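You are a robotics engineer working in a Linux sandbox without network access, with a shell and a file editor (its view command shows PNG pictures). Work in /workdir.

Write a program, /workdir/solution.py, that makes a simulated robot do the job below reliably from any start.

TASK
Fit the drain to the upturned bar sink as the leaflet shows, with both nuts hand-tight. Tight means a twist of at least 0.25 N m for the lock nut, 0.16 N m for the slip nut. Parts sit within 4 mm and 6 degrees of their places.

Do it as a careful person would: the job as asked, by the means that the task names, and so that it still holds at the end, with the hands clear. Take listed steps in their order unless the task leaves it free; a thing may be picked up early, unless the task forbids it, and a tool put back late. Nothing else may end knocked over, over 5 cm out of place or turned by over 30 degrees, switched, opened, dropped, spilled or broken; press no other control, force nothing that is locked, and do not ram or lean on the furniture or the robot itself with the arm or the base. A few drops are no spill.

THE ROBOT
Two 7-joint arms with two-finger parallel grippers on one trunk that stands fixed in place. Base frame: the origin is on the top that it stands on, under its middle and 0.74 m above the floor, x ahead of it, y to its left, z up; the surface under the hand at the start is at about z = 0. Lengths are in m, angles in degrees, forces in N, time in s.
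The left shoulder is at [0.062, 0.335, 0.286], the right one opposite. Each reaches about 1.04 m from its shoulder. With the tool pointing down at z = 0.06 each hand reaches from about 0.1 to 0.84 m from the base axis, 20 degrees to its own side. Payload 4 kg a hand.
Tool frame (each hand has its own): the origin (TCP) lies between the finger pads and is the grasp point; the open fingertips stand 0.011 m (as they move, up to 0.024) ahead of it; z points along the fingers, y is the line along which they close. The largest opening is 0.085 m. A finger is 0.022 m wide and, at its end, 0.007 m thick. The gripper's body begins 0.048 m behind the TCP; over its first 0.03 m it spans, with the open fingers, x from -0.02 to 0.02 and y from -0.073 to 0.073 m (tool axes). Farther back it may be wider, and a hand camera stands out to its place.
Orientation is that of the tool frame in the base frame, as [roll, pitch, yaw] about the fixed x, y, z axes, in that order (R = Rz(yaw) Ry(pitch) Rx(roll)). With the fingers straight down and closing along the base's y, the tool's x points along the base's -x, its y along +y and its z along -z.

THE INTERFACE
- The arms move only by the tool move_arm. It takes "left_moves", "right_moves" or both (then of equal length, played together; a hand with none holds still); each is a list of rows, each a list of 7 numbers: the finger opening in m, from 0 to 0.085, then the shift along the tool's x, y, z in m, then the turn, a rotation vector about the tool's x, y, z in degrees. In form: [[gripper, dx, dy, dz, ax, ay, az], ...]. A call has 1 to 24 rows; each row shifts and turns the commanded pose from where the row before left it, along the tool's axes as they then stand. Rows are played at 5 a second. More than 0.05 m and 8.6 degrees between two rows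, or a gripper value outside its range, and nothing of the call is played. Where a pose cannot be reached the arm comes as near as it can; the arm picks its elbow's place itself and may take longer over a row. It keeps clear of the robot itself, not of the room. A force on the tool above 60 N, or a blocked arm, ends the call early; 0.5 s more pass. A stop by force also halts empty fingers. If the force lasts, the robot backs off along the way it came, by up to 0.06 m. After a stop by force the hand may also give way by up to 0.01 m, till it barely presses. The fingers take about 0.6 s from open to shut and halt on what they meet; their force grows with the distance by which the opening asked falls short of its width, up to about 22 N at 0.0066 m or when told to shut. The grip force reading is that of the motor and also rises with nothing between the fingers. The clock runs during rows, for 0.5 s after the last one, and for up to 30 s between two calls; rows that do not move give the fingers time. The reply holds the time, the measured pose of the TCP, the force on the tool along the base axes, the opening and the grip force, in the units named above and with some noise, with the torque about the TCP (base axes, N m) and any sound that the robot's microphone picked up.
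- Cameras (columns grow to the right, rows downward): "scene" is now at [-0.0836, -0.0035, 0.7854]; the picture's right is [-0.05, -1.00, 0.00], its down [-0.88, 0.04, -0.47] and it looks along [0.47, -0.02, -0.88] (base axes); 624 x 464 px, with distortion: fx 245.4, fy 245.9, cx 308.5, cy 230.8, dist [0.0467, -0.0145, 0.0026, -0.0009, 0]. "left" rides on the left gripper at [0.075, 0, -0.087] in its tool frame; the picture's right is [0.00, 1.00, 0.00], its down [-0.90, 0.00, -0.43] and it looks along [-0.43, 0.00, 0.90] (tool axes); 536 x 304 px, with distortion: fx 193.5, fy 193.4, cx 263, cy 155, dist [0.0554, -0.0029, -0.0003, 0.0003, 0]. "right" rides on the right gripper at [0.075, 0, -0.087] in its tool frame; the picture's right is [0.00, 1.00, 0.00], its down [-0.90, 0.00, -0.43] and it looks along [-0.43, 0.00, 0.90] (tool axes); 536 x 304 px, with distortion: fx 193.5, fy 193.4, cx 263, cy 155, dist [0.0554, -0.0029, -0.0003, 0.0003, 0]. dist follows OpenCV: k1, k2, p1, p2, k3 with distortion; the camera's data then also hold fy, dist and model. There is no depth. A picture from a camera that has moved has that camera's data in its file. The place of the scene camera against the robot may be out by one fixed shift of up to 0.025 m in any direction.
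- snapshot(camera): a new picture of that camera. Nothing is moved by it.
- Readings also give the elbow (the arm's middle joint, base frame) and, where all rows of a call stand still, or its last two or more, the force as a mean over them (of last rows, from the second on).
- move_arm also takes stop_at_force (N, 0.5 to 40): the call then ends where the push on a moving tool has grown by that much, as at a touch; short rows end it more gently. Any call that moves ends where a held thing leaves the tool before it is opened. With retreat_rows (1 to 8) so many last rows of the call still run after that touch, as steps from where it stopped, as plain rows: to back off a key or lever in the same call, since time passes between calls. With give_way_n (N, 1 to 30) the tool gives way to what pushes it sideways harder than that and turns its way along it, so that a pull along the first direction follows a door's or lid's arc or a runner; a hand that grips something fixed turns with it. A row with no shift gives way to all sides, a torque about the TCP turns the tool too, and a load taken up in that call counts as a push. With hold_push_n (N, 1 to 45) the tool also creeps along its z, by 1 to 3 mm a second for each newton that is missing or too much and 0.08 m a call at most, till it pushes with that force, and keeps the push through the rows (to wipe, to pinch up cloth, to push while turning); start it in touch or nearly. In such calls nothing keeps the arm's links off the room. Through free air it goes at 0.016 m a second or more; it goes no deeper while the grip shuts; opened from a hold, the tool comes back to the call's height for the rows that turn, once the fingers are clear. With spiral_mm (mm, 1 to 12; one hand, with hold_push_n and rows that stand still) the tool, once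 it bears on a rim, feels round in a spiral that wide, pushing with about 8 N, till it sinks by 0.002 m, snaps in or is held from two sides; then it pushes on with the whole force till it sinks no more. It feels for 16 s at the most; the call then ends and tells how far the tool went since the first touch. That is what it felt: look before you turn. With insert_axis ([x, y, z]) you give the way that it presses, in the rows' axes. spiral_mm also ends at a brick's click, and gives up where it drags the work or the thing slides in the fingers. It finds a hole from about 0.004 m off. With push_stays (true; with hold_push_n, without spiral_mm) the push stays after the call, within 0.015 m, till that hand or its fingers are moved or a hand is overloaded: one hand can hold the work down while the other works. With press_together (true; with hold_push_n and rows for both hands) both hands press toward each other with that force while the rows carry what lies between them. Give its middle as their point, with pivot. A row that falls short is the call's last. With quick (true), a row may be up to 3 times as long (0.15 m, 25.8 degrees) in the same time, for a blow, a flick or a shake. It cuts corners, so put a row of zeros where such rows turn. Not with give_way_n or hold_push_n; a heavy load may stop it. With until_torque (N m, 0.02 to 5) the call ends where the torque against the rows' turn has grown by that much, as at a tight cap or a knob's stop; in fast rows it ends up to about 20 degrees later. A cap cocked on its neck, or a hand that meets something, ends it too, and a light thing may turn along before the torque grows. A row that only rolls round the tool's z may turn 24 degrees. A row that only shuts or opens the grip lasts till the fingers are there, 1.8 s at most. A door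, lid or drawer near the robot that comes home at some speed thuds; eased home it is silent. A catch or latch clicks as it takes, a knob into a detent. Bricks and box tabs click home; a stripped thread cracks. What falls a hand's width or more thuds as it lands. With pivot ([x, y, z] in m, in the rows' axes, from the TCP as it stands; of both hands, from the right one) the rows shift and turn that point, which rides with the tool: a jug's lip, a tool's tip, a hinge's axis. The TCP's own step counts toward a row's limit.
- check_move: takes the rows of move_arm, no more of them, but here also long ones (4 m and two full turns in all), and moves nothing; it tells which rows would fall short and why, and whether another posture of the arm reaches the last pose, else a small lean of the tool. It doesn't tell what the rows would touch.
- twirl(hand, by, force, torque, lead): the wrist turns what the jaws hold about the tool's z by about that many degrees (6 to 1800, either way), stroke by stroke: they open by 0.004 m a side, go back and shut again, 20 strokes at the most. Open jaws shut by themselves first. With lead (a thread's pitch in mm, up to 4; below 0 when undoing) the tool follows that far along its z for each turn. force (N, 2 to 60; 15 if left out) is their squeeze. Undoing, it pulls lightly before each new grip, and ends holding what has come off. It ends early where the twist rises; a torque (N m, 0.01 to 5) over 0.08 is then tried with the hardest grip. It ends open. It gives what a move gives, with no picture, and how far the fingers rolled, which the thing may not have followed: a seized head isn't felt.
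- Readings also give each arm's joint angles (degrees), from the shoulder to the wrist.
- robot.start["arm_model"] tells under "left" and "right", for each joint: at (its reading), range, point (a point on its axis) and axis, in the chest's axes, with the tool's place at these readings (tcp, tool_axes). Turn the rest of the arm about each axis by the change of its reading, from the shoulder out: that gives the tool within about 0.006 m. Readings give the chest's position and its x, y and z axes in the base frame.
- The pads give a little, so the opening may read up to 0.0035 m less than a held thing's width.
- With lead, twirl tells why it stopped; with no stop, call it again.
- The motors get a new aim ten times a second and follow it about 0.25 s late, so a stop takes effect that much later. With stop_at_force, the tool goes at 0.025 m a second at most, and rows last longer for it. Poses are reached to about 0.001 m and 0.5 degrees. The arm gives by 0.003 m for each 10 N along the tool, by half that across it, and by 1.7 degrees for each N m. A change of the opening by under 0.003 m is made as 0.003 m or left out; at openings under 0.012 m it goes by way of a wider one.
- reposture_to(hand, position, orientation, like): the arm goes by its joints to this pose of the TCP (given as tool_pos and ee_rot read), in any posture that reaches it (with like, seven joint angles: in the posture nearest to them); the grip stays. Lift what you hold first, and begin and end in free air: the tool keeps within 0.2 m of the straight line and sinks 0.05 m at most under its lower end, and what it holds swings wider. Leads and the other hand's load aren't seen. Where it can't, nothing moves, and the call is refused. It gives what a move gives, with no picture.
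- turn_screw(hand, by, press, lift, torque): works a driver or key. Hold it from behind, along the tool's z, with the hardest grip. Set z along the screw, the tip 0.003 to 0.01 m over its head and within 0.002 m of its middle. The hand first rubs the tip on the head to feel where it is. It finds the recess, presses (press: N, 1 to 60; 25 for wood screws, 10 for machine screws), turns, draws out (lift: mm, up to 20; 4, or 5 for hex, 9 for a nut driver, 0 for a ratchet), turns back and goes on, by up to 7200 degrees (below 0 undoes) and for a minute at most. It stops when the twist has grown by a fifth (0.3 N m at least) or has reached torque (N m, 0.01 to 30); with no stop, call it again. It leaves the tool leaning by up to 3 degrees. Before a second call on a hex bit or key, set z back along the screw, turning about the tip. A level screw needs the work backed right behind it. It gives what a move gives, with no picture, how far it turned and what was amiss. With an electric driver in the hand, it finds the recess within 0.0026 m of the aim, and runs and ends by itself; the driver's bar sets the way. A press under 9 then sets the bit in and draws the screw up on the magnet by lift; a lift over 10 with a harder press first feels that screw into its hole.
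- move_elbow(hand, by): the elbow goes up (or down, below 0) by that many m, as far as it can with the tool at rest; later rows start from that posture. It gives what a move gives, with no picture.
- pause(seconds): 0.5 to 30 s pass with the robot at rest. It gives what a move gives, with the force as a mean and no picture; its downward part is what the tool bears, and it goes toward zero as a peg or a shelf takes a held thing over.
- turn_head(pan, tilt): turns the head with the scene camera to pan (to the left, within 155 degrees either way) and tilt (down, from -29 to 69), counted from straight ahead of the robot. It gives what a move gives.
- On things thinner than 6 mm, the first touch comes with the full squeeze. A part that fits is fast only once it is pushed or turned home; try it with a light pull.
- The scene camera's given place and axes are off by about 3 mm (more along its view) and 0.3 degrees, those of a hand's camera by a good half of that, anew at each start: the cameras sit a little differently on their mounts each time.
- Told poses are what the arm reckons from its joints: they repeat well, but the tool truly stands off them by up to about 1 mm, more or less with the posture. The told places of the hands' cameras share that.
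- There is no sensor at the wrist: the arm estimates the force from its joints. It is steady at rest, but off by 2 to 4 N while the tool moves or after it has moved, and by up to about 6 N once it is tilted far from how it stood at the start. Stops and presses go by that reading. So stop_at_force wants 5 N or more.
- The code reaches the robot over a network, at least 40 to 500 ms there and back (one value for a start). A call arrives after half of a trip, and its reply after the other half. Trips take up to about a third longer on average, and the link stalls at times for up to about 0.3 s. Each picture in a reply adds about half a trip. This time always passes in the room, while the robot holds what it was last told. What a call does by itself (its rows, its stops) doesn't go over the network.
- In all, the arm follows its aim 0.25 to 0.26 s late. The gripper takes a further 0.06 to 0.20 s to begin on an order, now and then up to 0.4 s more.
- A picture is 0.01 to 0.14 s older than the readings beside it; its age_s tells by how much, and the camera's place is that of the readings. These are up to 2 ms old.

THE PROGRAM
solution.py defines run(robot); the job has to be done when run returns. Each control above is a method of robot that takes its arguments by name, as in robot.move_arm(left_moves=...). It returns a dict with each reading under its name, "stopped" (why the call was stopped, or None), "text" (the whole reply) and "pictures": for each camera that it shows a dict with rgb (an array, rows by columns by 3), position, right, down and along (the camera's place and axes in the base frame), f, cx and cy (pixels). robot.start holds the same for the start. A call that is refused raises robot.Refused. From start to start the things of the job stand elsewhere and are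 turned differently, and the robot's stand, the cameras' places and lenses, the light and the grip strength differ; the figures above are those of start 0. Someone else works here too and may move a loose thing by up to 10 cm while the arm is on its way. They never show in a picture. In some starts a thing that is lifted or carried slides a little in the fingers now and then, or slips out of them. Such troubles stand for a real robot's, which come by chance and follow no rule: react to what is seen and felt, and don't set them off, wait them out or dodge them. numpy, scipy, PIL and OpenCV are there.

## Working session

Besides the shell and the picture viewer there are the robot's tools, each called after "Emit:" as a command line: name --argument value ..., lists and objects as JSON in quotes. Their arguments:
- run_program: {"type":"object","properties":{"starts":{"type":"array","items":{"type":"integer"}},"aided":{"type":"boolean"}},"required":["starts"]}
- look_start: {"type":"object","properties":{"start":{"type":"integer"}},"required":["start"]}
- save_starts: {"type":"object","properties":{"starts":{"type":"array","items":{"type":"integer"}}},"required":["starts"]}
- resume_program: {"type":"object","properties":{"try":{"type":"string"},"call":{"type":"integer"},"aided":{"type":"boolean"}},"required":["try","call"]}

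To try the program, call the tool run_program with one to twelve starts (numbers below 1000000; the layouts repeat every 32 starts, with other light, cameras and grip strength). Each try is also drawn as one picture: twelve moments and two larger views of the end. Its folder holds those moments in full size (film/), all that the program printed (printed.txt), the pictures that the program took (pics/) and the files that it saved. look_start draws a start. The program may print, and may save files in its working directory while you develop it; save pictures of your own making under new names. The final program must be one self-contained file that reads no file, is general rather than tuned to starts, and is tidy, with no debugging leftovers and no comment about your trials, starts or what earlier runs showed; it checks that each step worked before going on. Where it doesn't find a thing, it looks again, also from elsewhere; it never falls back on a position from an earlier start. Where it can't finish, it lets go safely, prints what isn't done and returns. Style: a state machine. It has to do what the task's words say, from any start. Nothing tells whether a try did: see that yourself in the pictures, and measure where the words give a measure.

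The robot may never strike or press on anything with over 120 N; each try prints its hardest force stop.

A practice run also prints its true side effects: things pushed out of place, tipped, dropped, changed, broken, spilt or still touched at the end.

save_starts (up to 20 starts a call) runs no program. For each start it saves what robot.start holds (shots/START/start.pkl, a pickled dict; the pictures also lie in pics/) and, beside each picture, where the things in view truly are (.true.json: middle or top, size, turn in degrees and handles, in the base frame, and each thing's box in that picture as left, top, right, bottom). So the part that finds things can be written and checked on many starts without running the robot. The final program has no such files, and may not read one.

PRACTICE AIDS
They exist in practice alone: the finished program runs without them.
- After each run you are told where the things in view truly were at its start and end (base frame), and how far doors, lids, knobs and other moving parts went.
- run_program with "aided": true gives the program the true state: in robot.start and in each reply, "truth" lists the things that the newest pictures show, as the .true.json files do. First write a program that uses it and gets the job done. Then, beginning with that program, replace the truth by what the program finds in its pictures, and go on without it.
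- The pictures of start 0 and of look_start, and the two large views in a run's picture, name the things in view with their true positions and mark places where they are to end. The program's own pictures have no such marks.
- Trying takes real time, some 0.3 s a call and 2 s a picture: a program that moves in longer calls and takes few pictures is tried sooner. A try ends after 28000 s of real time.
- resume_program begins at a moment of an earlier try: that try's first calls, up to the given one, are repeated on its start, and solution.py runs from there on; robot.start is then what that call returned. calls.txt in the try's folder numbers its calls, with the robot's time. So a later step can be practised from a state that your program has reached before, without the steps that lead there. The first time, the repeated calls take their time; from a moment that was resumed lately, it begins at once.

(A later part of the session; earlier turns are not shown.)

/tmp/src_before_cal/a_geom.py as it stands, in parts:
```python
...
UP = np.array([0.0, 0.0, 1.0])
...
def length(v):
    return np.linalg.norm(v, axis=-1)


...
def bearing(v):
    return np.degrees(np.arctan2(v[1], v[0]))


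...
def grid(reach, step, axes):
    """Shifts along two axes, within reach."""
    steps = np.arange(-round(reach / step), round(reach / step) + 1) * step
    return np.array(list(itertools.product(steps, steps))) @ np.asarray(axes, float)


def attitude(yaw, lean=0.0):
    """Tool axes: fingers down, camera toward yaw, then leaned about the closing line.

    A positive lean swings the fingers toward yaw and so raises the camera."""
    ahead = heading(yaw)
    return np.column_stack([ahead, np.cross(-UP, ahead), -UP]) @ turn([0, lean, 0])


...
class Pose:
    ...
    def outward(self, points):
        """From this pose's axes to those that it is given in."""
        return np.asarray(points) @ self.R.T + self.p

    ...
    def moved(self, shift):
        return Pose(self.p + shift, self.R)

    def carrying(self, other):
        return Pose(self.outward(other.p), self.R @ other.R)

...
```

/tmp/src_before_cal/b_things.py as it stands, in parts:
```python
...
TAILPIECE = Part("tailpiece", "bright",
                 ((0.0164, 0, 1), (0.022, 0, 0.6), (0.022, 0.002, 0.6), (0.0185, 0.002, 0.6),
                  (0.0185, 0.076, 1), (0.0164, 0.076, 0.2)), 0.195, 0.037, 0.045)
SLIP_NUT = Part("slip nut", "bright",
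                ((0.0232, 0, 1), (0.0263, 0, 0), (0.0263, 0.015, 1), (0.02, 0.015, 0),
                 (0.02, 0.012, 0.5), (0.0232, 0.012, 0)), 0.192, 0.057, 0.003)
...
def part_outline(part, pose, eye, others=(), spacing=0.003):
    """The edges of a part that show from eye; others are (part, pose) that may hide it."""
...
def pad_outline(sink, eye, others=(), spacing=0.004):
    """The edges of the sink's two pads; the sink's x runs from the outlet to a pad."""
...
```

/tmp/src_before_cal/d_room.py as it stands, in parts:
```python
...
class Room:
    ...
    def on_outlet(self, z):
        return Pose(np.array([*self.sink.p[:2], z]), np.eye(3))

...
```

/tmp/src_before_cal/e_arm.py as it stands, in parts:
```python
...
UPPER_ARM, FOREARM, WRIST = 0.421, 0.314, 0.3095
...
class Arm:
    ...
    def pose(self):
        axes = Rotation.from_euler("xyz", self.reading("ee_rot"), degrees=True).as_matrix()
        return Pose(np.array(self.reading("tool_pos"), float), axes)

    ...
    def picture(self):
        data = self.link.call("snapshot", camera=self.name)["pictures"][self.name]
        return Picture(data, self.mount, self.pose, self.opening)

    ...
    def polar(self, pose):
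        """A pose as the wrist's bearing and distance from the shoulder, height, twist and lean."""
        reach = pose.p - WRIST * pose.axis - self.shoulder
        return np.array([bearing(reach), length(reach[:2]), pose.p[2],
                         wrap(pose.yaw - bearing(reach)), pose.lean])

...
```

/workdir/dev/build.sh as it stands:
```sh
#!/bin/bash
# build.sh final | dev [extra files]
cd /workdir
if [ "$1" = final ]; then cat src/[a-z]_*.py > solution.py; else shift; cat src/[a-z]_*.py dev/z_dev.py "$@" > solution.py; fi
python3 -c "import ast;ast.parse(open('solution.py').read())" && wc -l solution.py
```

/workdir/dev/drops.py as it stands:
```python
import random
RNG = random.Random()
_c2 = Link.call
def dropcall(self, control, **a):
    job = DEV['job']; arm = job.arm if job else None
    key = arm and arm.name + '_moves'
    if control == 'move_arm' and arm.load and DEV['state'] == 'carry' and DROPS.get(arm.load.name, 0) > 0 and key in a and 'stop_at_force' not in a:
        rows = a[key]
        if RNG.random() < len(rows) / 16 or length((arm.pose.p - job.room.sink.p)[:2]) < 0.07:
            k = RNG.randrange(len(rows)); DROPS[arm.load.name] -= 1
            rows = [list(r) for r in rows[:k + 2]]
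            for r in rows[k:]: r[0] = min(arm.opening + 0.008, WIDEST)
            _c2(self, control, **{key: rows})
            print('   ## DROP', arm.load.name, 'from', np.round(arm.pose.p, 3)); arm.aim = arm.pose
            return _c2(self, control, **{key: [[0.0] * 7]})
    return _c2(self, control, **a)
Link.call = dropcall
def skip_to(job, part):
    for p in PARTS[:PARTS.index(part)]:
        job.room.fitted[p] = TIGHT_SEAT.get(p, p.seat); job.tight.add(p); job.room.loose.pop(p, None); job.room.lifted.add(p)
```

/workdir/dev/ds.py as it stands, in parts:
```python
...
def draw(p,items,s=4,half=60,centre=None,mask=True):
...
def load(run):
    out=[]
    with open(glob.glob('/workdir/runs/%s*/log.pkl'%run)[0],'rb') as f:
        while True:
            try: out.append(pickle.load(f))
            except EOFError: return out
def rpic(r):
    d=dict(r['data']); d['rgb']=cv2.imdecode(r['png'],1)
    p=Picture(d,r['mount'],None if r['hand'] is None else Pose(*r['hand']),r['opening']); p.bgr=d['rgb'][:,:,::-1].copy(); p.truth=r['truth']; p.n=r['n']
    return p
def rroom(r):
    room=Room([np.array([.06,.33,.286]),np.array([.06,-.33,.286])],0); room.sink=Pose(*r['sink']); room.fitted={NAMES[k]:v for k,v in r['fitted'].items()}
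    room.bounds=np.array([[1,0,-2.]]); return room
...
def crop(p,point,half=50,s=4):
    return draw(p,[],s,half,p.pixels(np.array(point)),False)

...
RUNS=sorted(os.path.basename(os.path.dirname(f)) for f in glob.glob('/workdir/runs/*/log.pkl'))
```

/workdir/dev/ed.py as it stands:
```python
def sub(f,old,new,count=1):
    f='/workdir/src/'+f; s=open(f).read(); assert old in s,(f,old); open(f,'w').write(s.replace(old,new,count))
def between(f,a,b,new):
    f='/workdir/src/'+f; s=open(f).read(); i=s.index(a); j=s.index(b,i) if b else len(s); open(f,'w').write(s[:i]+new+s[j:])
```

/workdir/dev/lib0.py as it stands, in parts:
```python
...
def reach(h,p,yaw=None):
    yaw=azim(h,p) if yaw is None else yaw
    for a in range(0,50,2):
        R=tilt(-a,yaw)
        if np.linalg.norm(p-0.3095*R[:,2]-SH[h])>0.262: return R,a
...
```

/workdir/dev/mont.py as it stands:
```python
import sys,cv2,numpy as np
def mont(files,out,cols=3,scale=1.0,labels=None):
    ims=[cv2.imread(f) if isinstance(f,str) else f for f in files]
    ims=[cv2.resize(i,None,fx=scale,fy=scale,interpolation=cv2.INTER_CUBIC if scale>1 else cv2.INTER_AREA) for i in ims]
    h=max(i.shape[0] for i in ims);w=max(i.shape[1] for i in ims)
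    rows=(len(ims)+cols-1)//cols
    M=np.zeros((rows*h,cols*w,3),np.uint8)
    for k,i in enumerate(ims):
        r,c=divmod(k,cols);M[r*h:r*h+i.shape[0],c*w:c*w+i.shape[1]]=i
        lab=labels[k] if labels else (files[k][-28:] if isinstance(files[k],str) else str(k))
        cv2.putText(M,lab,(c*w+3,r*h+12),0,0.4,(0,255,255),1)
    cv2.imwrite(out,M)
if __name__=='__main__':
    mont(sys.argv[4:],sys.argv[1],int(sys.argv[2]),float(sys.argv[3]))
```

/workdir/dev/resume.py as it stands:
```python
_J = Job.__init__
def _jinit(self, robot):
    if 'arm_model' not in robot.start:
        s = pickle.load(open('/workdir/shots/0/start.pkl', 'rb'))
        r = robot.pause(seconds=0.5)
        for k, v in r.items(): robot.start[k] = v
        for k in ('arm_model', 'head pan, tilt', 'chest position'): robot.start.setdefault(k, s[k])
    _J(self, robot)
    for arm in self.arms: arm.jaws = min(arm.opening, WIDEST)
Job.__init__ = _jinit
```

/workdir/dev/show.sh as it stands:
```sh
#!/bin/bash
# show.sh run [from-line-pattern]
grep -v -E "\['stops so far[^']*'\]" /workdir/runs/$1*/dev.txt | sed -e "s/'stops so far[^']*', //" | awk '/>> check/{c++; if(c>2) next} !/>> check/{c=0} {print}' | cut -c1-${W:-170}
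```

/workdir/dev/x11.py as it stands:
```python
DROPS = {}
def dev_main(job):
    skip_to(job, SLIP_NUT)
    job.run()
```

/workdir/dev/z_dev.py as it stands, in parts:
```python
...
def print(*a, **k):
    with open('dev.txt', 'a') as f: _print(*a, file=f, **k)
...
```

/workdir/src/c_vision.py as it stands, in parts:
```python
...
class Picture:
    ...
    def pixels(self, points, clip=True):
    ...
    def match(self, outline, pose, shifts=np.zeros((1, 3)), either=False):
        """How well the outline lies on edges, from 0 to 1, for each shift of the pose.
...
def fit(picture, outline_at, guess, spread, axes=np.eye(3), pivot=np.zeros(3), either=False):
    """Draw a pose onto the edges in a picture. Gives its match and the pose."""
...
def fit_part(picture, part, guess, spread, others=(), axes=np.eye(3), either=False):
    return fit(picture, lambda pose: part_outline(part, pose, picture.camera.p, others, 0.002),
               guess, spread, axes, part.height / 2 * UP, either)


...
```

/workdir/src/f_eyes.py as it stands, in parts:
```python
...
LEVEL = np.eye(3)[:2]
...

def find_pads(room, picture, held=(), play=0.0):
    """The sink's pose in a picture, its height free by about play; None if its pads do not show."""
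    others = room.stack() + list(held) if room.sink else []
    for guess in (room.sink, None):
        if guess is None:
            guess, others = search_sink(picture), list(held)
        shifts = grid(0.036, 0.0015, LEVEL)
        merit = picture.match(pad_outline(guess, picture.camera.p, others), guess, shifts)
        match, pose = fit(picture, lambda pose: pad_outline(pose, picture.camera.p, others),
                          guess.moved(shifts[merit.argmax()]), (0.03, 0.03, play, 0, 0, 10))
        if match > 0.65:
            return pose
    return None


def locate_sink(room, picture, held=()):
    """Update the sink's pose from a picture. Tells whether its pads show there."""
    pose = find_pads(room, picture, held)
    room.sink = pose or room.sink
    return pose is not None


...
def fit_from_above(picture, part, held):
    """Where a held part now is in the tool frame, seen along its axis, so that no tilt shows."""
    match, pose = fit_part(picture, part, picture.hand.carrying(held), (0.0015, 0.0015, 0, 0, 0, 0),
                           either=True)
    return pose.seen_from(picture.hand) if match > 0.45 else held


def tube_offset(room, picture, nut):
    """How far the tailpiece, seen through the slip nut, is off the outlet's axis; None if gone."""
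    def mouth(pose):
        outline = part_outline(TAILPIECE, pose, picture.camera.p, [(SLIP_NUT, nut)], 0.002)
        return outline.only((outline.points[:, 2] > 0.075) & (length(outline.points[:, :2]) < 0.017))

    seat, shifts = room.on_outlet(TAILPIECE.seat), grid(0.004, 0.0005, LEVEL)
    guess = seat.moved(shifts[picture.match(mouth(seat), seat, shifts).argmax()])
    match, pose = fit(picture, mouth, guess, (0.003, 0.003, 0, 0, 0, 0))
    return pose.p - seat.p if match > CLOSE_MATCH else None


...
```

View /workdir/dev/m.png

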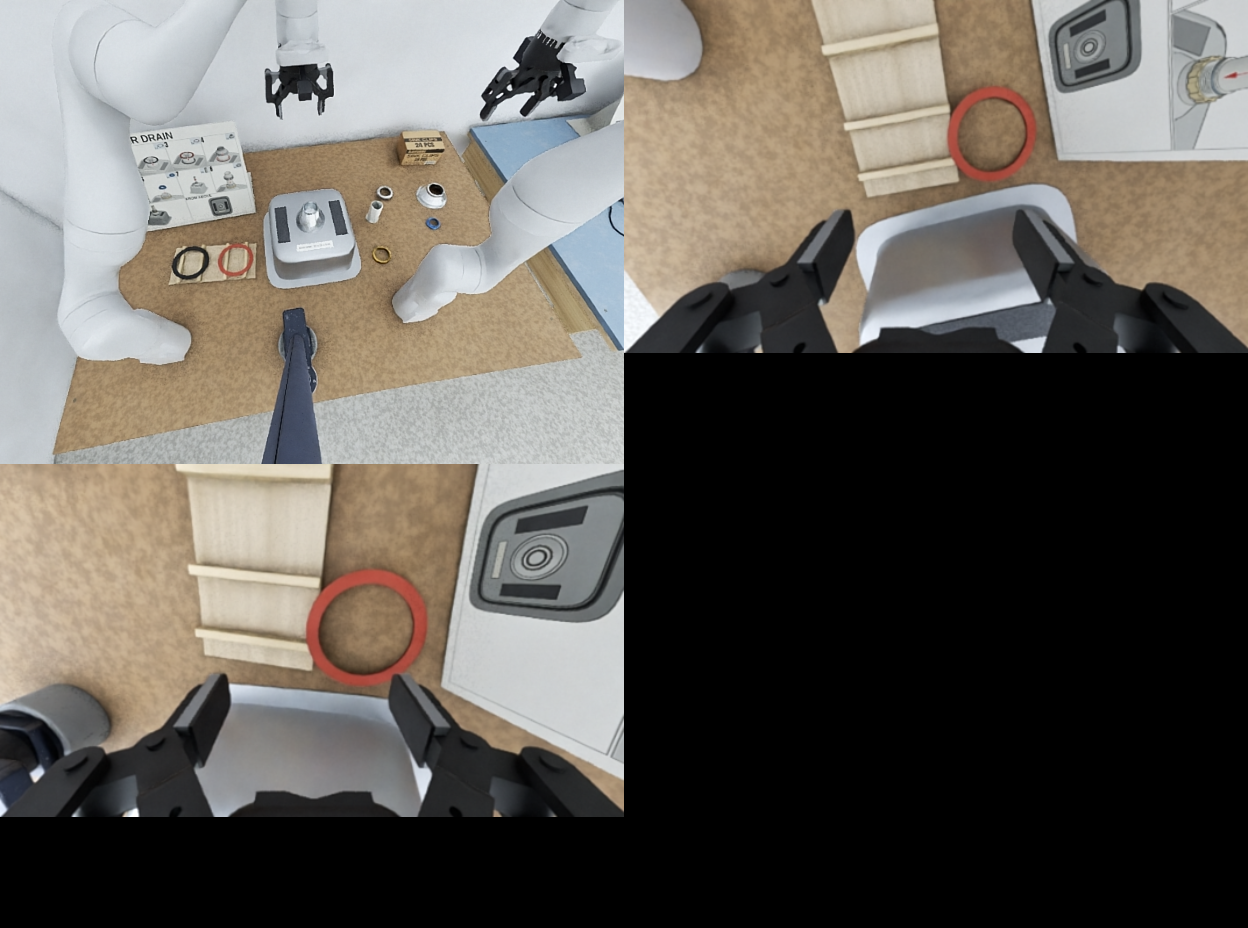

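```bash
cd /workdir/dev && cat > e.py <<'EOF'
from ed import *
sub('e_arm.py','''        reach = pose.p - WRIST * pose.axis - self.shoulder
        return np.array([bearing(reach), length(reach[:2]), pose.p[2],''','''        reach = pose.p - WRIST * attitude(pose.yaw, pose.lean)[:, 2] - self.shoulder
        return np.array([bearing(reach), length(reach[:2]), pose.p[2],''')
EOF
python3 e.py; cd ..; W=150 dev/show.sh 085_start76 | awk '/place \[slip nut/{f=1} f' | grep -v "locate_sink\|stroke" | head -130
```

```text
== place [slip nut] call 304 t=520
    312 right travel [ 0.36  -0.039  0.321] yaw 90 lean 40 q [34, 5, 18, 113, -47, 60, 98]
    313 fit_held SLIDE [-2.9, -0.5, 6.0] 15.7  at [360.5, -30.0, 290.0] tilt 16 err [-0.5, 1.0, -6.7] (true tilt 0)
    316 fit_held kept at [359.3, -31.6, 295.9] tilt 0 err [-0.7, -0.6, -7.6] (true tilt 16)
     >> 318 move_arm ['stopped in row 15 (right hand): the force on the tool changed by as much as was asked; the commanded pose now ']
    318 right feel_toward True left [-0.4, 0.3, -36.2] F [-0.8, 0.2, 2.1] foot 0.2441
    320 fit_held kept at [359.4, -31.6, 286.1] tilt 0 err [-0.6, -0.6, -7.4] (true tilt 16)
     >> 322 move_arm ['stopped in row 15 (right hand): the force on the tool changed by as much as was asked; the commanded pose now ']
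    322 right feel_toward True left [0.6, 0.2, -36.9] F [0.5, -0.4, 1.7] foot 0.2448
    324 fit_held kept at [360.1, -31.9, 285.9] tilt 0 err [0.1, -0.9, -6.6] (true tilt 15)
     >> 326 move_arm ['stopped in row 14 (right hand): the force on the tool changed by as much as was asked; the commanded pose now ']
    326 right feel_toward True left [-0.3, 0.2, -38.7] F [-0.6, -1.3, 1.6] foot 0.2466
    328 fit_held kept at [358.9, -31.6, 287.0] tilt 0 err [-0.1, -0.6, -6.5] (true tilt 18)
     >> 331 move_arm ['stopped in row 15 (right hand): the force on the tool changed by as much as was asked; the commanded pose now ']
    331 right feel_toward True left [-1.1, 0.2, -36.7] F [0.4, 0.4, 1.9] foot 0.2446
    333 fit_held kept at [358.4, -30.7, 286.0] tilt 0 err [-0.6, -0.8, -7.5] (true tilt 18)
     >> 336 move_arm ['stopped in row 15 (right hand): the force on the tool changed by as much as was asked; the commanded pose now ']
    336 right feel_toward True left [-0.5, 0.5, -37.0] F [-2.5, 0.8, 1.7] foot 0.2449
    338 fit_held kept at [359.1, -31.2, 286.3] tilt 0 err [-0.9, -0.3, -7.2] (true tilt 18)
     >> 341 move_arm ['stopped in row 12 (right hand): the force on the tool changed by as much as was asked; the commanded pose now ']
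    341 right feel_toward True left [-0.9, -0.4, -45.5] F [-1.2, 0.6, 2.2] foot 0.2534
    343 fit_held kept at [358.8, -31.4, 286.2] tilt 0 err [-0.2, -0.5, -7.3] (true tilt 17)
     >> 345 move_arm ['stopped in row 14 (right hand): the force on the tool changed by as much as was asked; the commanded pose now ']
    345 right feel_toward True left [0.5, 0.8, -39.0] F [1.6, 0.6, 0.7] foot 0.2469
    347 fit_held kept at [359.4, -30.5, 286.7] tilt 0 err [-0.6, -0.5, -6.8] (true tilt 22)
     >> 350 move_arm ['stopped in row 14 (right hand): the force on the tool changed by as much as was asked; the commanded pose now ']
    350 right feel_toward True left [-0.3, 0.1, -39.3] F [1.0, 0.5, 1.6] foot 0.2472
    352 fit_held kept at [359.2, -31.3, 286.0] tilt 0 err [-0.8, -0.2, -7.5] (true tilt 22)
     >> 354 move_arm ['stopped in row 15 (right hand): the force on the tool changed by as much as was asked; the commanded pose now ']
    354 right feel_toward True left [-0.2, 0.5, -37.2] F [0.1, 0.5, 1.8] foot 0.2451
    356 fit_held kept at [359.2, -31.3, 285.9] tilt 0 err [-0.8, -0.3, -7.6] (true tilt 21)
     >> 359 move_arm ['stopped in row 15 (right hand): the force on the tool changed by as much as was asked; the commanded pose now ']
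    359 right feel_toward True left [-1.1, -0.2, -37.1] F [0.4, 0.5, 1.1] foot 0.2450
    361 fit_held kept at [358.6, -32.2, 286.2] tilt 0 err [-0.4, -0.2, -7.3] (true tilt 21)
     >> 364 move_arm ['stopped in row 15 (right hand): the force on the tool changed by as much as was asked; the commanded pose now ']
    364 right feel_toward True left [-0.4, -0.3, -37.1] F [-1.4, 0.6, 1.0] foot 0.2450
The slip nut does not go on as it is held.
== set_aside [slip nut] call 365 t=623
    369 right travel [ 0.588 -0.1    0.074] yaw 90 lean 24 q [14, 47, 5, 86, -37, 49, 105]
    370 right feel_toward False left [0.5, -0.7, -1.1] F [-0.3, -0.6, 4.7] foot 0.0021
== check [slip nut] call 372 t=637
    376 left travel [0.237 0.507 0.38 ] yaw 45 lean 0 q [-40, -9, 5, 101, 0, 88, -1]
    381 right travel [0.359 0.011 0.297] yaw 90 lean -12 q [54, 28, 2, 73, 6, 89, 36]
    382 fit_seated slip nut None true [0.591, -0.1, 0.008] [0.0, 0.015] tilt 0 yaw -6.0
    382 best_match slip nut e3 0.50 at [371.8, 0.4, 171.0] tilt 65 err [-215.7, 106.2, 166.1] (true tilt 0)
The slip nut is not in its place.
    382 fit_seated tailpiece [0.0, 0.0, 0.0] tilt 0 true [0.361, -0.031, 0.233] [0.195, 0.271] tilt 0 yaw -178.0
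== find [slip nut] call 382 t=648
    385 right travel [ 0.587 -0.049  0.175] yaw 90 lean 0 q [28, 45, 1, 63, 0, 72, 62]
    386 best_match slip nut e3 0.98 at [590.6, -100.7, 0.0] tilt 0 err [-0.4, -0.7, -0.5] (true tilt 0)
== fetch [slip nut] call 386 t=658
== pick [slip nut] call 386 t=658
    390 right travel [ 0.576 -0.154  0.083] yaw 75 lean 40 q [-14, 47, -19, 102, -51, 34, 121]
    391 again 0.96 at [590.6, -100.3, -0.0] tilt 0 err [-0.4, -0.3, -0.5] (true tilt 0)
    393 right feel_toward False left [0.2, -0.8, 0.4] F [-0.5, 0.1, 1.8]
    395 again 0.92 at [590.2, -101.4, -0.0] tilt 0 err [-0.8, -1.4, -0.5] (true tilt 0)
    396 right grasp opening 0.0572 force 42.7 held [-11.1, 0.0, 23.6] slant 40
== place [slip nut] call 398 t=673
    402 right travel [ 0.357 -0.037  0.321] yaw 60 lean 40 q [13, -6, -16, 123, -40, 34, 58]
    403 fit_held SLIDE [-1.9, -0.0, 4.4] 14.0  at [360.9, -29.2, 291.7] tilt 14 err [0.0, 0.2, -3.0] (true tilt 7)
    406 fit_held kept at [359.4, -31.9, 296.8] tilt 0 err [-0.6, 0.1, -2.7] (true tilt 21)
     >> 409 move_arm ['stopped in row 13 (right hand): the force on the tool changed by as much as was asked; the commanded pose now ']
    409 right feel_toward True left [-0.5, -0.2, -41.2] F [1.8, -0.1, 0.3] foot 0.2519
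    411 fit_held kept at [358.7, -31.4, 286.5] tilt 0 err [-0.3, -0.3, -3.0] (true tilt 22)
     >> 413 move_arm ['stopped in row 13 (right hand): the force on the tool changed by as much as was asked; the commanded pose now ']
    413 right feel_toward True left [0.3, 0.2, -39.4] F [-0.7, -0.5, 0.2] foot 0.2501
    415 fit_held kept at [359.1, -31.4, 286.4] tilt 0 err [0.1, -0.4, -3.1] (true tilt 21)
     >> 417 move_arm ['stopped in row 13 (right hand): the force on the tool changed by as much as was asked; the commanded pose now ']
    417 right feel_toward True left [0.2, 0.1, -40.9] F [-1.1, 0.1, 1.4] foot 0.2516
    419 fit_held kept at [359.3, -31.9, 286.1] tilt 0 err [0.2, -0.9, -2.4] (true tilt 22)
     >> 421 move_arm ['stopped in row 13 (right hand): the force on the tool changed by as much as was asked; the commanded pose now ']
    421 right feel_toward True left [-0.5, 0.6, -38.8] F [0.4, -0.6, 2.2] foot 0.2495
    423 fit_held kept at [358.7, -30.6, 286.8] tilt 0 err [-0.2, -0.6, -2.7] (true tilt 22)
     >> 426 move_arm ['stopped in row 13 (right hand): the force on the tool changed by as much as was asked; the commanded pose now ']
    426 right feel_toward True left [-0.3, -0.2, -38.7] F [0.0, 0.5, 1.3] foot 0.2494
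    428 fit_held kept at [359.9, -31.7, 286.4] tilt 0 err [-0.1, -0.6, -3.1] (true tilt 22)
     >> 430 move_arm ['stopped in row 12 (right hand): the force on the tool changed by as much as was asked; the commanded pose now ']
    430 right feel_toward True left [-0.4, 0.1, -43.9] F [0.3, -0.9, 0.7] foot 0.2546
    432 fit_held kept at [359.1, -31.7, 286.4] tilt 0 err [0.1, -0.7, -3.1] (true tilt 22)
     >> 435 move_arm ['stopped in row 13 (right hand): the force on the tool changed by as much as was asked; the commanded pose now ']
    435 right feel_toward True left [-0.6, 0.6, -40.9] F [0.7, 0.6, 0.9] foot 0.2516
    437 fit_held kept at [359.3, -31.7, 286.6] tilt 0 err [0.3, -0.7, -2.9] (true tilt 22)
     >> 439 move_arm ['stopped in row 12 (right hand): the force on the tool changed by as much as was asked; the commanded pose now ']
    439 right feel_toward True left [-0.3, 0.9, -40.0] F [-1.0, -0.5, -0.4] foot 0.2507
    441 fit_held kept at [358.5, -30.9, 286.7] tilt 0 err [0.5, 0.1, -2.8] (true tilt 23)
     >> 444 move_arm ['stopped in row 13 (right hand): the force on the tool changed by as much as was asked; the commanded pose now ']
    444 right feel_toward True left [-0.7, -0.1, -38.6] F [0.7, -1.4, 1.8] foot 0.2493
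    446 fit_held kept at [358.9, -31.7, 286.3] tilt 0 err [-0.2, 0.2, -3.2] (true tilt 22)
     >> 449 move_arm ['stopped in row 14 (right hand): the force on the tool changed by as much as was asked; the commanded pose now ']
    449 right feel_toward True left [-0.2, -0.0, -38.9] F [2.1, -0.2, 0.8] foot 0.2496
    451 fit_held kept at [359.2, -32.6, 286.0] tilt 0 err [0.2, -0.5, -3.5] (true tilt 22)
     >> 454 move_arm ['stopped in row 13 (right hand): the force on the tool changed by as much as was asked; the commanded pose now ']
    454 right feel_toward True left [0.6, -0.2, -38.3] F [-1.1, -0.4, 1.5] foot 0.2490
The slip nut does not go on as it is held.
== set_aside [slip nut] call 455 t=755
    461 right travel [ 0.588 -0.063  0.073] yaw 90 lean 26 q [7, 49, -12, 84, -24, 43, 92]
     >> 462 move_arm ['stopped in row 9 (right hand): the force on the tool changed by as much as was asked; the commanded pose now l']
    462 right feel_toward True left [-0.3, 0.7, -4.9] F [0.7, -0.2, 1.6] foot 0.0059
== check [slip nut] call 464 t=771
    468 right travel [0.36  0.012 0.297] yaw 90 lean -12 q [54, 27, 1, 73, 7, 89, 36]
    469 fit_seated slip nut None true [0.588, -0.06, 0.008] [0.0, 0.015] tilt 0 yaw 11.0
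    469 best_match slip nut e3 0.64 at [325.9, -103.9, 154.0] tilt 93 err [-262.3, -36.4, 145.5] (true tilt 0)
    472 right travel [ 0.369 -0.079  0.329] yaw 30 lean 0 q [48, 12, 12, 89, -2, 79, -6]
    473 best_match slip nut W e3 0.39 at [370.2, -91.7, 153.0] tilt 81 err [-217.8, -39.1, 146.2] (true tilt 0)
The slip nut is not in its place.
    473 fit_seated tailpiece [0.0, 0.0, 0.0] tilt 0 true [0.361, -0.031, 0.233] [0.195, 0.271] tilt 0 yaw 180.0
== find [slip nut] call 473 t=784
    476 right travel [ 0.604 -0.054  0.181] yaw 30 lean 10 q [34, 40, 13, 74, -11, 57, 11]
    477 best_match slip nut e3 0.98 at [587.3, -61.5, 0.0] tilt 0 err [-0.7, -1.5, -0.5] (true tilt 0)
== fetch [slip nut] call 477 t=794
== pick [slip nut] call 477 t=794
    481 right travel [ 0.587 -0.117  0.083] yaw 90 lean 40 q [-9, 52, -17, 88, -38, 46, 116]
    482 again 0.97 at [587.6, -60.6, -0.0] tilt 0 err [-0.4, -0.6, -0.5] (true tilt 0)
    484 right feel_toward False left [-0.1, 0.1, -0.4] F [-1.4, 0.0, 2.6]
    486 again 0.91 at [587.3, -61.5, -0.0] tilt 0 err [-0.7, -1.5, -0.5] (true tilt 0)
    487 right grasp opening 0.0568 force 42.8 held [-10.8, 0.0, 24.1] slant 40
     >> 489 move_arm ['stopped in row 3 (right hand): the held thing left the tool; the commanded pose is now the measured one']
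Setback: the slip nut slipped out of the jaws.
== recover [slip nut] call 489 t=810
== find [slip nut] call 492 t=813
    495 right travel [ 0.588 -0.089  0.179] yaw 90 lean 25 q [8, 39, -6, 80, -24, 57, 90]
    496 best_match slip nut e3 0.96 at [585.4, -57.5, 0.0] tilt 0 err [-1.6, -0.5, -0.5] (true tilt 0)
== fetch [slip nut] call 496 t=816
== pick [slip nut] call 496 t=816
    499 right travel [ 0.585 -0.113  0.083] yaw 90 lean 40 q [-8, 52, -18, 89, -38, 45, 116]
    500 again 0.97 at [586.0, -57.7, 0.0] tilt 0 err [-1.0, -0.7, -0.5] (true tilt 0)
    503 right feel_toward False left [-0.4, -0.4, -0.2] F [-0.6, -0.6, 3.3]
    505 again 0.94 at [585.9, -58.7, -0.0] tilt 0 err [-1.1, -1.7, -0.5] (true tilt 0)
    506 right grasp opening 0.0568 force 42.4 held [-11.3, 0.0, 24.0] slant 40
== place [slip nut] call 508 t=829
```

```bash
cd /workdir && for r in 053_start57 085_start73 085_start74 085_start76 085_start70 053_start62; do echo $r $(grep -m1 "== find \[slip nut" runs/$r/dev.txt); done; dev/build.sh dev dev/drops.py dev/resume.py dev/x11.py; head -3 runs/085_start73/calls.txt; grep -n "" runs/085_start73/calls.txt | sed -n 225,232p | cut -c1-120
```

```text
053_start57 == find [slip nut] call 321 t=544
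085_start73 == find [slip nut] call 325 t=670
085_start74 == find [slip nut] call 299 t=544
085_start76 == find [slip nut] call 284 t=492
085_start70 == find [slip nut] call 288 t=513
053_start62 == find [slip nut] call 339 t=588
2248 solution.py
1 0.2 s snapshot
2 1.5 s check_move
3 4.6 s move_arm
225:225 500.6 s move_arm
226:226 501.8 s move_arm
227:227 502.2 s check_move
228:228 504.9 s move_arm
229:229 507.6 s move_arm
230:230 510.2 s reposture_to
231:231 511.9 s move_arm
232:232 512.9 s move_arm
```

Emit:
resume_program --try "053_start57" --call 321 --aided true

```text
start 57: the program ran to its end; ended at 874 s after 194 calls; force stops 0; side effects: none; picture: runs/086_start57/film.png
truly, at the start (base frame, m): rubber gasket middle [0.229, 0.337, 0.02], turned -83.0 degrees; friction ring middle [0.245, 0.202, 0.019], turned -83.0 degrees; lock shell middle [0.209, -0.298, 0.021], turned -13.0 degrees; tailpiece washer middle [0.268, -0.428, 0.006], turned 67.0 degrees; flanged tailpiece middle [0.486, -0.306, 0.038], turned -5.0 degrees; lock nut middle [0.396, -0.281, 0.005], turned -117.0 degrees; slip nut middle [0.361, -0.413, 0.008], turned 152.0 degrees; bar sink middle [0.36, -0.03, 0.097], turned -90.0 degrees; drain leaflet middle [0.651, 0.306, 0.133], turned -94.0 degrees
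truly, at the end (base frame, m): rubber gasket middle [0.358, -0.03, 0.129], turned -83.0 degrees; friction ring middle [0.358, -0.03, 0.131], turned -79.0 degrees; lock shell middle [0.357, -0.03, 0.153], turned -16.0 degrees; flanged tailpiece middle [0.358, -0.031, 0.233], turned -6.0 degrees; lock nut middle [0.357, -0.03, 0.178], turned -143.0 degrees; slip nut middle [0.357, -0.03, 0.193], turned 151.0 degrees; drain leaflet middle [0.651, 0.306, 0.133], turned -94.0 degrees
The drain is fitted and both nuts are tight.
```

Emit:
resume_program --try "085_start73" --call 325 --aided true

```text
start 73: the program ran to its end; ended at 1040 s after 193 calls; force stops 0; side effects: none; picture: runs/087_start73/film.png
truly, at the start (base frame, m): rubber gasket middle [0.65, -0.42, 0.02], turned 161.0 degrees; friction ring middle [0.522, -0.376, 0.019], turned 161.0 degrees; lock shell middle [0.151, 0.013, 0.021], turned -124.0 degrees; tailpiece washer middle [0.097, 0.197, 0.006], turned -56.0 degrees; flanged tailpiece middle [0.007, -0.173, 0.038], turned 94.0 degrees; lock nut middle [0.094, -0.123, 0.005], turned 9.0 degrees; slip nut middle [0.247, 0.125, 0.008], turned 51.0 degrees; drain leaflet middle [0.442, -0.629, 0.133], turned 138.0 degrees; bar sink middle [0.29, -0.233, 0.097], turned 135.0 degrees; seal rest middle [0.586, -0.398, 0.009], turned 161.0 degrees
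truly, at the end (base frame, m): rubber gasket middle [0.29, -0.234, 0.129], turned 161.0 degrees; friction ring middle [0.291, -0.234, 0.131], turned 164.0 degrees; lock shell middle [0.291, -0.234, 0.153], turned -127.0 degrees; flanged tailpiece middle [0.291, -0.235, 0.233], turned 137.0 degrees; lock nut middle [0.291, -0.234, 0.178], turned -11.0 degrees; slip nut middle [0.291, -0.234, 0.193], turned -100.0 degrees; drain leaflet middle [0.442, -0.629, 0.133], turned 138.0 degrees; bar sink middle [0.291, -0.234, 0.097], turned 132.0 degrees
The drain is fitted and both nuts are tight.
```

Emit:
resume_program --try "085_start74" --call 299 --aided true

```text
start 74: the program ran to its end; ended at 856 s after 186 calls; force stops 0; side effects: none; picture: runs/088_start74/film.png
truly, at the start (base frame, m): rubber gasket middle [0.283, 0.295, 0.02], turned -95.0 degrees; friction ring middle [0.272, 0.16, 0.019], turned -95.0 degrees; lock shell middle [0.424, -0.545, 0.021], turned 179.0 degrees; tailpiece washer middle [0.313, -0.506, 0.006], turned 45.0 degrees; flanged tailpiece middle [0.368, -0.309, 0.038], turned 82.0 degrees; lock nut middle [0.224, -0.299, 0.005], turned -50.0 degrees; slip nut middle [0.46, -0.38, 0.008], turned -20.0 degrees; bar sink middle [0.31, -0.08, 0.097], turned -90.0 degrees
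truly, at the end (base frame, m): rubber gasket middle [0.307, -0.081, 0.129], turned -100.0 degrees; friction ring middle [0.306, -0.08, 0.131], turned -108.0 degrees; lock shell middle [0.307, -0.081, 0.153], turned 176.0 degrees; tailpiece washer middle [0.307, -0.081, 0.196], turned 60.0 degrees; flanged tailpiece middle [0.307, -0.081, 0.233], turned 80.0 degrees; lock nut middle [0.307, -0.081, 0.178], turned -130.0 degrees; slip nut middle [0.307, -0.081, 0.193], turned 96.0 degrees; drain leaflet middle [0.531, 0.306, 0.133], turned -87.0 degrees; seal rest middle [0.276, 0.229, 0.009], turned -95.0 degrees
The drain is fitted and both nuts are tight.
```

Emit:
resume_program --try "085_start76" --call 284 --aided true

```text
start 76: the program ran to its end; ended at 844 s after 210 calls; force stops 0; side effects: none; picture: runs/089_start76/film.png
truly, at the start (base frame, m): rubber gasket middle [0.197, 0.367, 0.02], turned -71.0 degrees; friction ring middle [0.242, 0.239, 0.019], turned -71.0 degrees; lock shell middle [0.321, -0.311, 0.021], turned 180.0 degrees; tailpiece washer middle [0.277, -0.428, 0.006], turned -65.0 degrees; flanged tailpiece middle [0.409, -0.435, 0.038], turned -175.0 degrees; lock nut middle [0.195, -0.313, 0.005], turned -111.0 degrees; slip nut middle [0.267, -0.544, 0.008], turned 149.0 degrees; bar sink middle [0.36, -0.03, 0.097], turned -90.0 degrees; sink clip carton middle [0.68, -0.51, 0.04], turned -97.0 degrees; drain leaflet middle [0.606, 0.364, 0.133], turned -74.0 degrees
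truly, at the end (base frame, m): rubber gasket middle [0.357, -0.03, 0.129], turned -90.0 degrees; friction ring middle [0.359, -0.031, 0.131], turned -71.0 degrees; lock shell middle [0.358, -0.031, 0.153], turned 169.0 degrees; flanged tailpiece middle [0.358, -0.031, 0.233], turned 179.0 degrees; lock nut middle [0.358, -0.031, 0.178], turned 172.0 degrees; slip nut middle [0.358, -0.031, 0.193], turned -37.0 degrees; drain leaflet middle [0.606, 0.364, 0.133], turned -74.0 degrees; seal rest middle [0.22, 0.303, 0.009], turned -71.0 degrees
Setback: the slip nut caught on the tailpiece.
The slip nut is not in its place.
The drain is fitted and both nuts are tight.
```

```bash
cd /workdir && for r in 086 087 088 089; do echo "-- $r"; W=160 dev/show.sh $r | awk '/== carry/{f=1} /== tighten/{f=0} f' | grep -E "from_above|tube|feel|grasp|== (slip|set)|fit_seated slip"; done
```

```text
-- 086
== slip_over [slip nut] call 49 t=616
    50 fit_from_above SLIDE [-0.5, 1.1, -0.4] 0.0  at [357.9, -29.5, 295.8] tilt 0 err [-1.1, -0.5, -0.7] (true tilt 0)
    50 tube_offset [-1.3, -0.5, -0.0]
    53 left feel_toward True left [0.3, -0.6, -3.5] F [-1.7, -0.9, 1.3] foot 0.1915
    59 fit_seated slip nut [0.0, 0.0, 0.0] tilt 0 true [0.36, -0.03, 0.199] [0.192, 0.207] tilt 0 yaw 152.0
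-- 087
== slip_over [slip nut] call 76 t=809
    77 fit_from_above SLIDE [1.0, 1.3, 0.8] 0.0  at [291.4, -237.8, 295.3] tilt 0 err [-0.6, -0.9, -0.2] (true tilt 0)
    77 tube_offset [0.2, -0.6, -0.0]
    81 right feel_toward True left [1.0, -0.4, -3.8] F [-0.7, 1.8, 0.3] foot 0.1918
    90 fit_seated slip nut [0.0, 0.0, 0.0] tilt 0 true [0.29, -0.235, 0.199] [0.192, 0.207] tilt 0 yaw -100.0
-- 088
== slip_over [slip nut] call 47 t=622
    48 fit_from_above SLIDE [0.1, -0.8, 0.0] 0.0  at [307.3, -80.7, 296.0] tilt 0 err [-0.7, 0.3, -0.5] (true tilt 0)
    48 tube_offset [0.5, -0.9, -0.0]
    51 right feel_toward True left [-0.3, -0.0, -5.8] F [1.2, -1.0, 1.2] foot 0.1938
    62 fit_seated slip nut [0.0, 0.0, 0.0] tilt 0 true [0.309, -0.081, 0.199] [0.192, 0.207] tilt 0 yaw 112.0
-- 089
== slip_over [slip nut] call 49 t=575
    50 fit_from_above SLIDE [-0.5, -0.3, -0.4] 0.0  at [360.2, -31.6, 296.7] tilt 0 err [-0.8, 1.4, 0.2] (true tilt 0)
    50 tube_offset [-0.4, -1.0, -0.0]
    53 right feel_toward True left [-0.8, 0.2, -69.6] F [-2.1, 1.2, 0.7] foot 0.2576
== set_aside [slip nut] call 54 t=580
    59 right feel_toward False left [-0.3, 0.8, -0.5] F [-0.3, 0.8, 1.4] foot 0.0015
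    71 fit_seated slip nut None true [0.588, -0.027, 0.008] [0.0, 0.015] tilt 0 yaw -6.0
    86 right feel_toward False left [0.5, -0.6, 0.4] F [-0.4, -1.2, 2.4]
    89 right grasp opening 0.0576 force 42.4 held [-11.1, 0.0, 23.3] slant 40
== slip_over [slip nut] call 95 t=645
    96 fit_from_above SLIDE [-0.5, 0.0, -0.5] 0.0  at [359.7, -31.9, 295.7] tilt 0 err [-0.3, -0.9, 0.2] (true tilt 0)
    96 tube_offset [-0.3, -0.9, -0.0]
    99 right feel_toward True left [-0.1, 0.2, -3.7] F [-0.7, -1.1, 1.5] foot 0.1917
    106 fit_seated slip nut [0.0, 0.0, 0.0] tilt 0 true [0.36, -0.03, 0.199] [0.192, 0.207] tilt 0 yaw -36.0
```

```bash
cd /workdir/dev && cat > t.py <<'EOF'
from ds import *
L={r['n']:r for r in load('089')}
ims=[]
for n in (50,96):
    r=L[n]; p=rpic(r); T=r['truth']; print(n,[(k,T[k]['centre'],T[k]['tilt']) for k in ('slip nut','tailpiece','bar sink') if k in T], np.round(p.hand.p,4), p.hand.yaw, np.round(r['mount'],4))
    room=rroom(r); held=fit_from_above(p,SLIP_NUT,Pose(*r['held'])); nut=p.hand.carrying(held); locate_sink(room,p,[(SLIP_NUT,nut)]); o=tube_offset(room,p,nut); tube=room.on_outlet(TAILPIECE.seat).moved(o)
    print(np.round(nut.p,4),np.round(tube.p,4),np.round(room.sink.p,4), p.match(part_outline(SLIP_NUT,nut,p.camera.p,(),0.002),nut,either=True))
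    ims+=[crop(p,nut.p,60,5),draw(p,[(part_outline(SLIP_NUT,nut,p.camera.p,(),0.002),nut),(part_outline(TAILPIECE,tube,p.camera.p,[(SLIP_NUT,nut)],0.002),tube)],5,60,p.pixels(nut.p),False)]
cv2.imwrite('m.png',np.vstack([np.hstack(ims[:2]),np.hstack(ims[2:])]))
EOF
python3 t.py; W=170 ./show.sh 089 | sed -n '/== carry/,/== set_aside/p' | head -12
```

```text
50 [('slip nut', [0.361, -0.033, 0.304], 0), ('tailpiece', [0.36, -0.031, 0.233], 0), ('bar sink', [0.36, -0.03, 0.097], 0)] [ 0.3604 -0.038   0.3217] 90.10716268296558 [-0.0012  0.001   0.0005  0.0101 -0.0905 -0.0024]
[ 0.3602 -0.0316  0.2967] [ 0.359  -0.0321  0.195 ] [ 0.3593 -0.0311  0.127 ] [0.54988597]
96 [('slip nut', [0.36, -0.031, 0.303], 0), ('tailpiece', [0.36, -0.031, 0.233], 0), ('bar sink', [0.36, -0.03, 0.097], 0)] [ 0.3567 -0.0369  0.3207] 60.07144217165498 [-0.0012  0.001   0.0005  0.0101 -0.0905 -0.0024]
[ 0.3597 -0.0319  0.2957] [ 0.359  -0.0318  0.195 ] [ 0.3593 -0.0308  0.127 ] [0.82209427]
== carry [slip nut] call 40 t=551
    49 right travel [ 0.36  -0.039  0.321] yaw 90 lean 40 q [17, 5, 0, 113, -46, 58, 97]
== slip_over [slip nut] call 49 t=575
    50 fit_from_above SLIDE [-0.5, -0.3, -0.4] 0.0  at [360.2, -31.6, 296.7] tilt 0 err [-0.8, 1.4, 0.2] (true tilt 0)
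    50 locate_sink True [359.3, -31.1] yaw 89.9 err [-0.7, -1.1]
    50 tube_offset [-0.4, -1.0, -0.0]
     >> 53 move_arm ['stopped in row 6 (right hand): the force on the tool changed by as much as was asked; the commanded pose now l']
    53 right feel_toward True left [-0.8, 0.2, -69.6] F [-2.1, 1.2, 0.7] foot 0.2576
Setback: the slip nut caught on the tailpiece.
== recover [slip nut] call 53 t=579
== set_aside [slip nut] call 54 t=580
== carry [slip nut] call 91 t=639
```

View /workdir/dev/m.png

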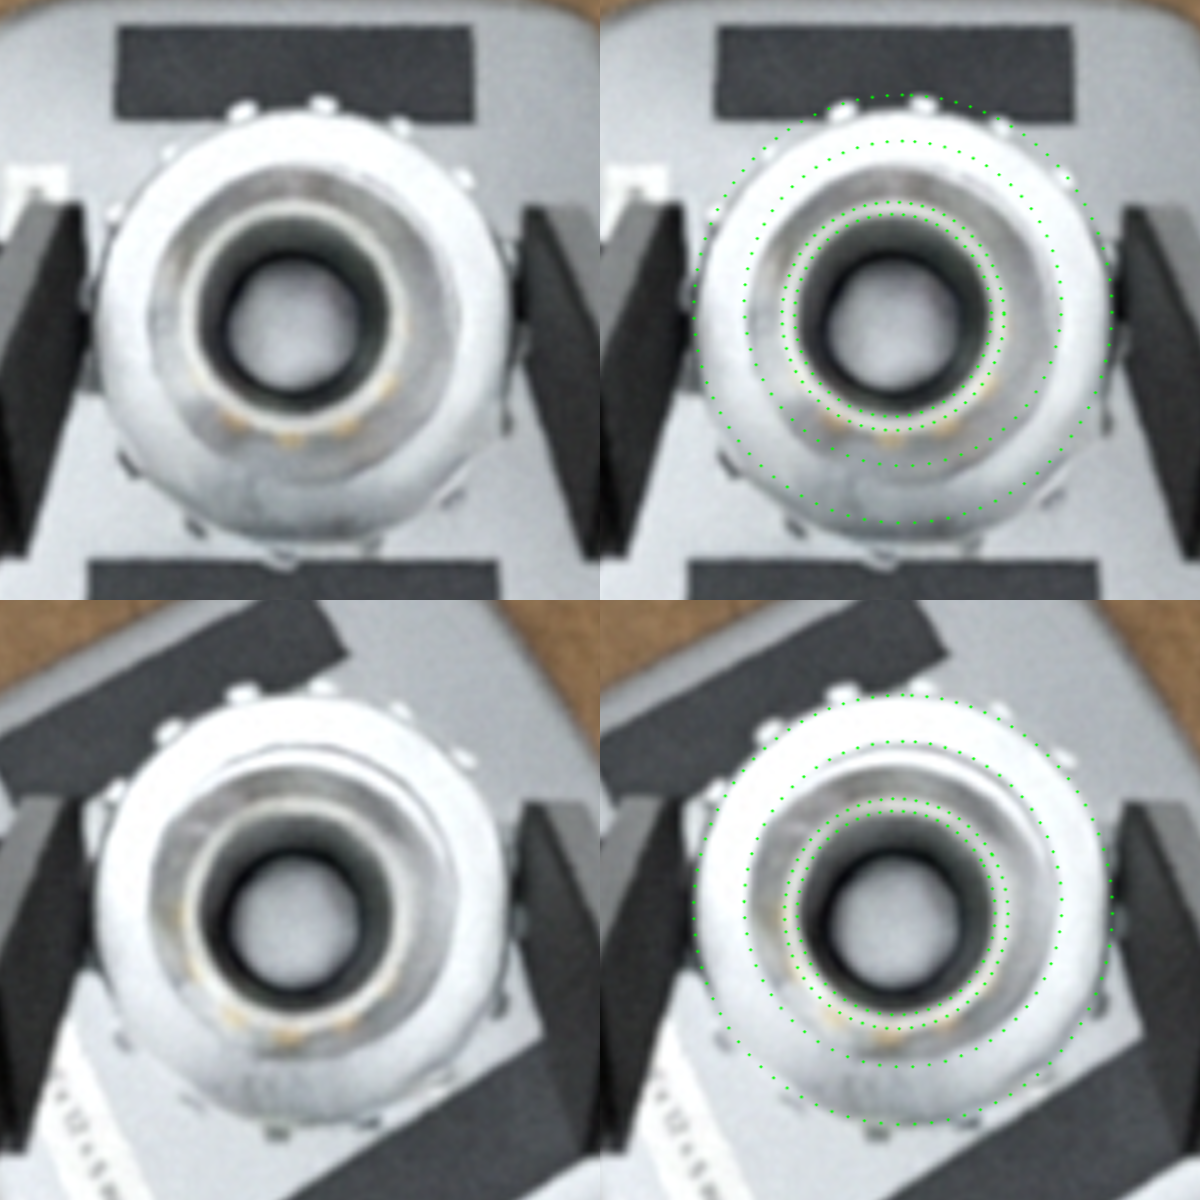

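```bash
cd /workdir/dev && cat > t2.py <<'EOF'
from ds import *
def v(s): return np.array(eval(s))
E={};M={}
def side(p,outline_at,guess,reach,either,zs=(0,)):
    shifts=np.vstack([grid(reach,0.0005,LEVEL)+z*UP for z in zs])
    merit=p.match(outline_at(guess),guess,shifts,either)
    return fit(p,outline_at,guess.moved(shifts[merit.argmax()]),(0.0015,0.0015,0.002*(len(zs)>1),0,0,0),either=either)
cases=[]
for run in [x for x in RUNS if x[:3] in('053','085','086','087','088','089') or '070'<x[:3]<'085']:
    L=load(run); last=-9
    for r in L:
        if r['part']=='slip nut' and r['load'] and r['state'] in('place','slip_over') and r['hand'] is not None and abs(Pose(*r['hand']).lean-40)<3 and 'slip nut' in r['truth'] and 'tailpiece' in r['truth']:
            if r['n']>last+12: cases.append((run,r))
            last=r['n']
print(len(cases))
for run,r in cases:
    p=rpic(r); room=rroom(r)
    held=p.hand.carrying(Pose(*r['held'])); ax=attitude(p.hand.yaw); locate_sink(room,p,[(SLIP_NUT,held)])
    T=r['truth']; c=lambda k:np.array(T[k]['centre'])
    o=lambda pose:part_outline(SLIP_NUT,pose,p.camera.p,(),0.002)
    nuts={'lat':fit_part(p,SLIP_NUT,held,(0.0015,0.0015,0,0,0,0),(),ax,True),'gridT':side(p,o,held,0.006,True),'gridF':side(p,o,held,0.006,False),'gridTz':side(p,o,held,0.006,True,(-0.006,-0.003,0,0.003))}
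    s=''
    for k,(m,nut) in nuts.items():
        off=tube_offset(room,p,nut)
        if off is None: s+=' %s NONE'%k; continue
        e=((nut.outward(0.0075*UP)-room.sink.p-off)-(c('slip nut')-c('tailpiece')))@ax*1000
        E.setdefault(k,[]).append(e); M.setdefault(k,[]).append(m); s+=' %s %.2f %s'%(k,m,np.round(e[:2],1))
    if max(length(E[k][-1][:2]) for k in E)>1.4 or T['slip nut']['tilt'] or 'NONE' in s: print(run,r['n'],T['slip nut']['tilt'],s)
for k,e in E.items():
    e=np.array(e)[:,:2]; print('%-22s'%k,'mean',np.round(e.mean(0),2),'rms',np.round(np.sqrt((e**2).mean(0)),2),'max',np.round(length(e).max(),1),'match',np.round(np.percentile(M[k],[0,10,50]),2))
EOF
python3 t2.py
```

```text
39
053_start50 482 4  lat 0.61 [-0.8 -0.3] gridT 0.60 [-0.8 -0.3] gridF 0.37 [ 2.8 -0.1] gridTz 0.60 [-0.8 -0.3]
053_start55 352 1  lat 0.82 [ 0.6 -0.4] gridT 0.82 [ 0.6 -0.4] gridF 0.69 [ 0.5 -0.4] gridTz 0.84 [ 0.7 -0.4]
053_start58 345 1  lat 0.78 [ 0.8 -1. ] gridT 0.79 [ 0.6 -1. ] gridF 0.58 [ 3.3 -0.8] gridTz 0.77 [ 1.7 -0.8]
053_start59 359 1  lat 0.82 [-0.2 -0. ] gridT 0.79 [-0.6  0.4] gridF 0.54 [-0.7  0.6] gridTz 0.83 [-0.2  0.4]
053_start62 411 7  lat 0.63 [ 0.4 -0.6] gridT 0.60 [-0.2 -0.1] gridF 0.52 [ 0.1 -0.5] gridTz 0.72 [1.1 0.4]
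085_start71 401 0  lat 0.81 [0.6 0.7] gridT 0.81 [0.6 0.7] gridF 0.56 [2.6 1.2] gridTz 0.82 [1.1 0.8]
085_start76 313 0  lat 0.50 [1.9 0.9] gridT 0.81 [-0.8  0.8] gridF 0.62 [-1.1  0.9] gridTz 0.85 [-0.4  0.9]
085_start76 403 7  lat 0.54 [1.7 0.4] gridT 0.57 [-0.7  0.4] gridF 0.55 [ 0.2 -0.6] gridTz 0.76 [0.8 0.6]
085_start76 514 4  lat 0.63 [0.4 1.4] gridT 0.63 [-0.5  0.5] gridF 0.60 [0.  1.5] gridTz 0.82 [0.4 0.5]
089_start76 50 0  lat 0.55 [2.5 0.2] gridT 0.84 [-0.1  0.5] gridF 0.58 [-0.4  0.5] gridTz 0.86 [-0.   0.4]
lat                    mean [ 0.04 -0.01] rms [0.72 0.56] max 2.5 match [0.5  0.62 0.78]
gridT                  mean [-0.19  0.01] rms [0.48 0.46] max 1.2 match [0.57 0.69 0.8 ]
gridF                  mean [0.08 0.04] rms [0.92 0.52] max 3.4 match [0.37 0.54 0.59]
gridTz                 mean [0.22 0.08] rms [0.53 0.46] max 1.9 match [0.6  0.77 0.83]
```

```bash
cd /workdir/dev && cat > e.py <<'EOF'
from ed import *
sub('f_eyes.py','''def find_pads(room, picture, held=(), play=0.0):''','''def fit_beside(picture, outline_at, guess, shifts, spread, either=False):
    """Fit a pose, beginning from the shift of the guess that matches best."""
    merit = picture.match(outline_at(guess), guess, shifts, either)
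    return fit(picture, outline_at, guess.moved(shifts[merit.argmax()]), spread, either=either)


def find_pads(room, picture, held=(), play=0.0):''')
sub('f_eyes.py','''        shifts = grid(0.036, 0.0015, LEVEL)
        merit = picture.match(pad_outline(guess, picture.camera.p, others), guess, shifts)
        match, pose = fit(picture, lambda pose: pad_outline(pose, picture.camera.p, others),
                          guess.moved(shifts[merit.argmax()]), (0.03, 0.03, play, 0, 0, 10))
''','''        match, pose = fit_beside(picture, lambda pose: pad_outline(pose, picture.camera.p, others), guess,
                                 grid(0.036, 0.0015, LEVEL), (0.03, 0.03, play, 0, 0, 10))
''')
sub('f_eyes.py','''    match, pose = fit_part(picture, part, picture.hand.carrying(held), (0.0015, 0.0015, 0, 0, 0, 0),
                           either=True)
''','''    match, pose = fit_beside(picture, lambda pose: part_outline(part, pose, picture.camera.p, (), 0.002),
                             picture.hand.carrying(held), grid(0.006, 0.0005, LEVEL),
                             (0.0015, 0.0015, 0, 0, 0, 0), either=True)
''')
sub('f_eyes.py','''    seat, shifts = room.on_outlet(TAILPIECE.seat), grid(0.004, 0.0005, LEVEL)
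    guess = seat.moved(shifts[picture.match(mouth(seat), seat, shifts).argmax()])
    match, pose = fit(picture, mouth, guess, (0.003, 0.003, 0, 0, 0, 0))
''','''    seat = room.on_outlet(TAILPIECE.seat)
    match, pose = fit_beside(picture, mouth, seat, grid(0.004, 0.0005, LEVEL), (0.003, 0.003, 0, 0, 0, 0))
''')
EOF
python3 e.py; cd ..; awk 'length>110' src/*; dev/build.sh dev dev/drops.py dev/resume.py dev/x11.py
```

```text
2252 solution.py
```

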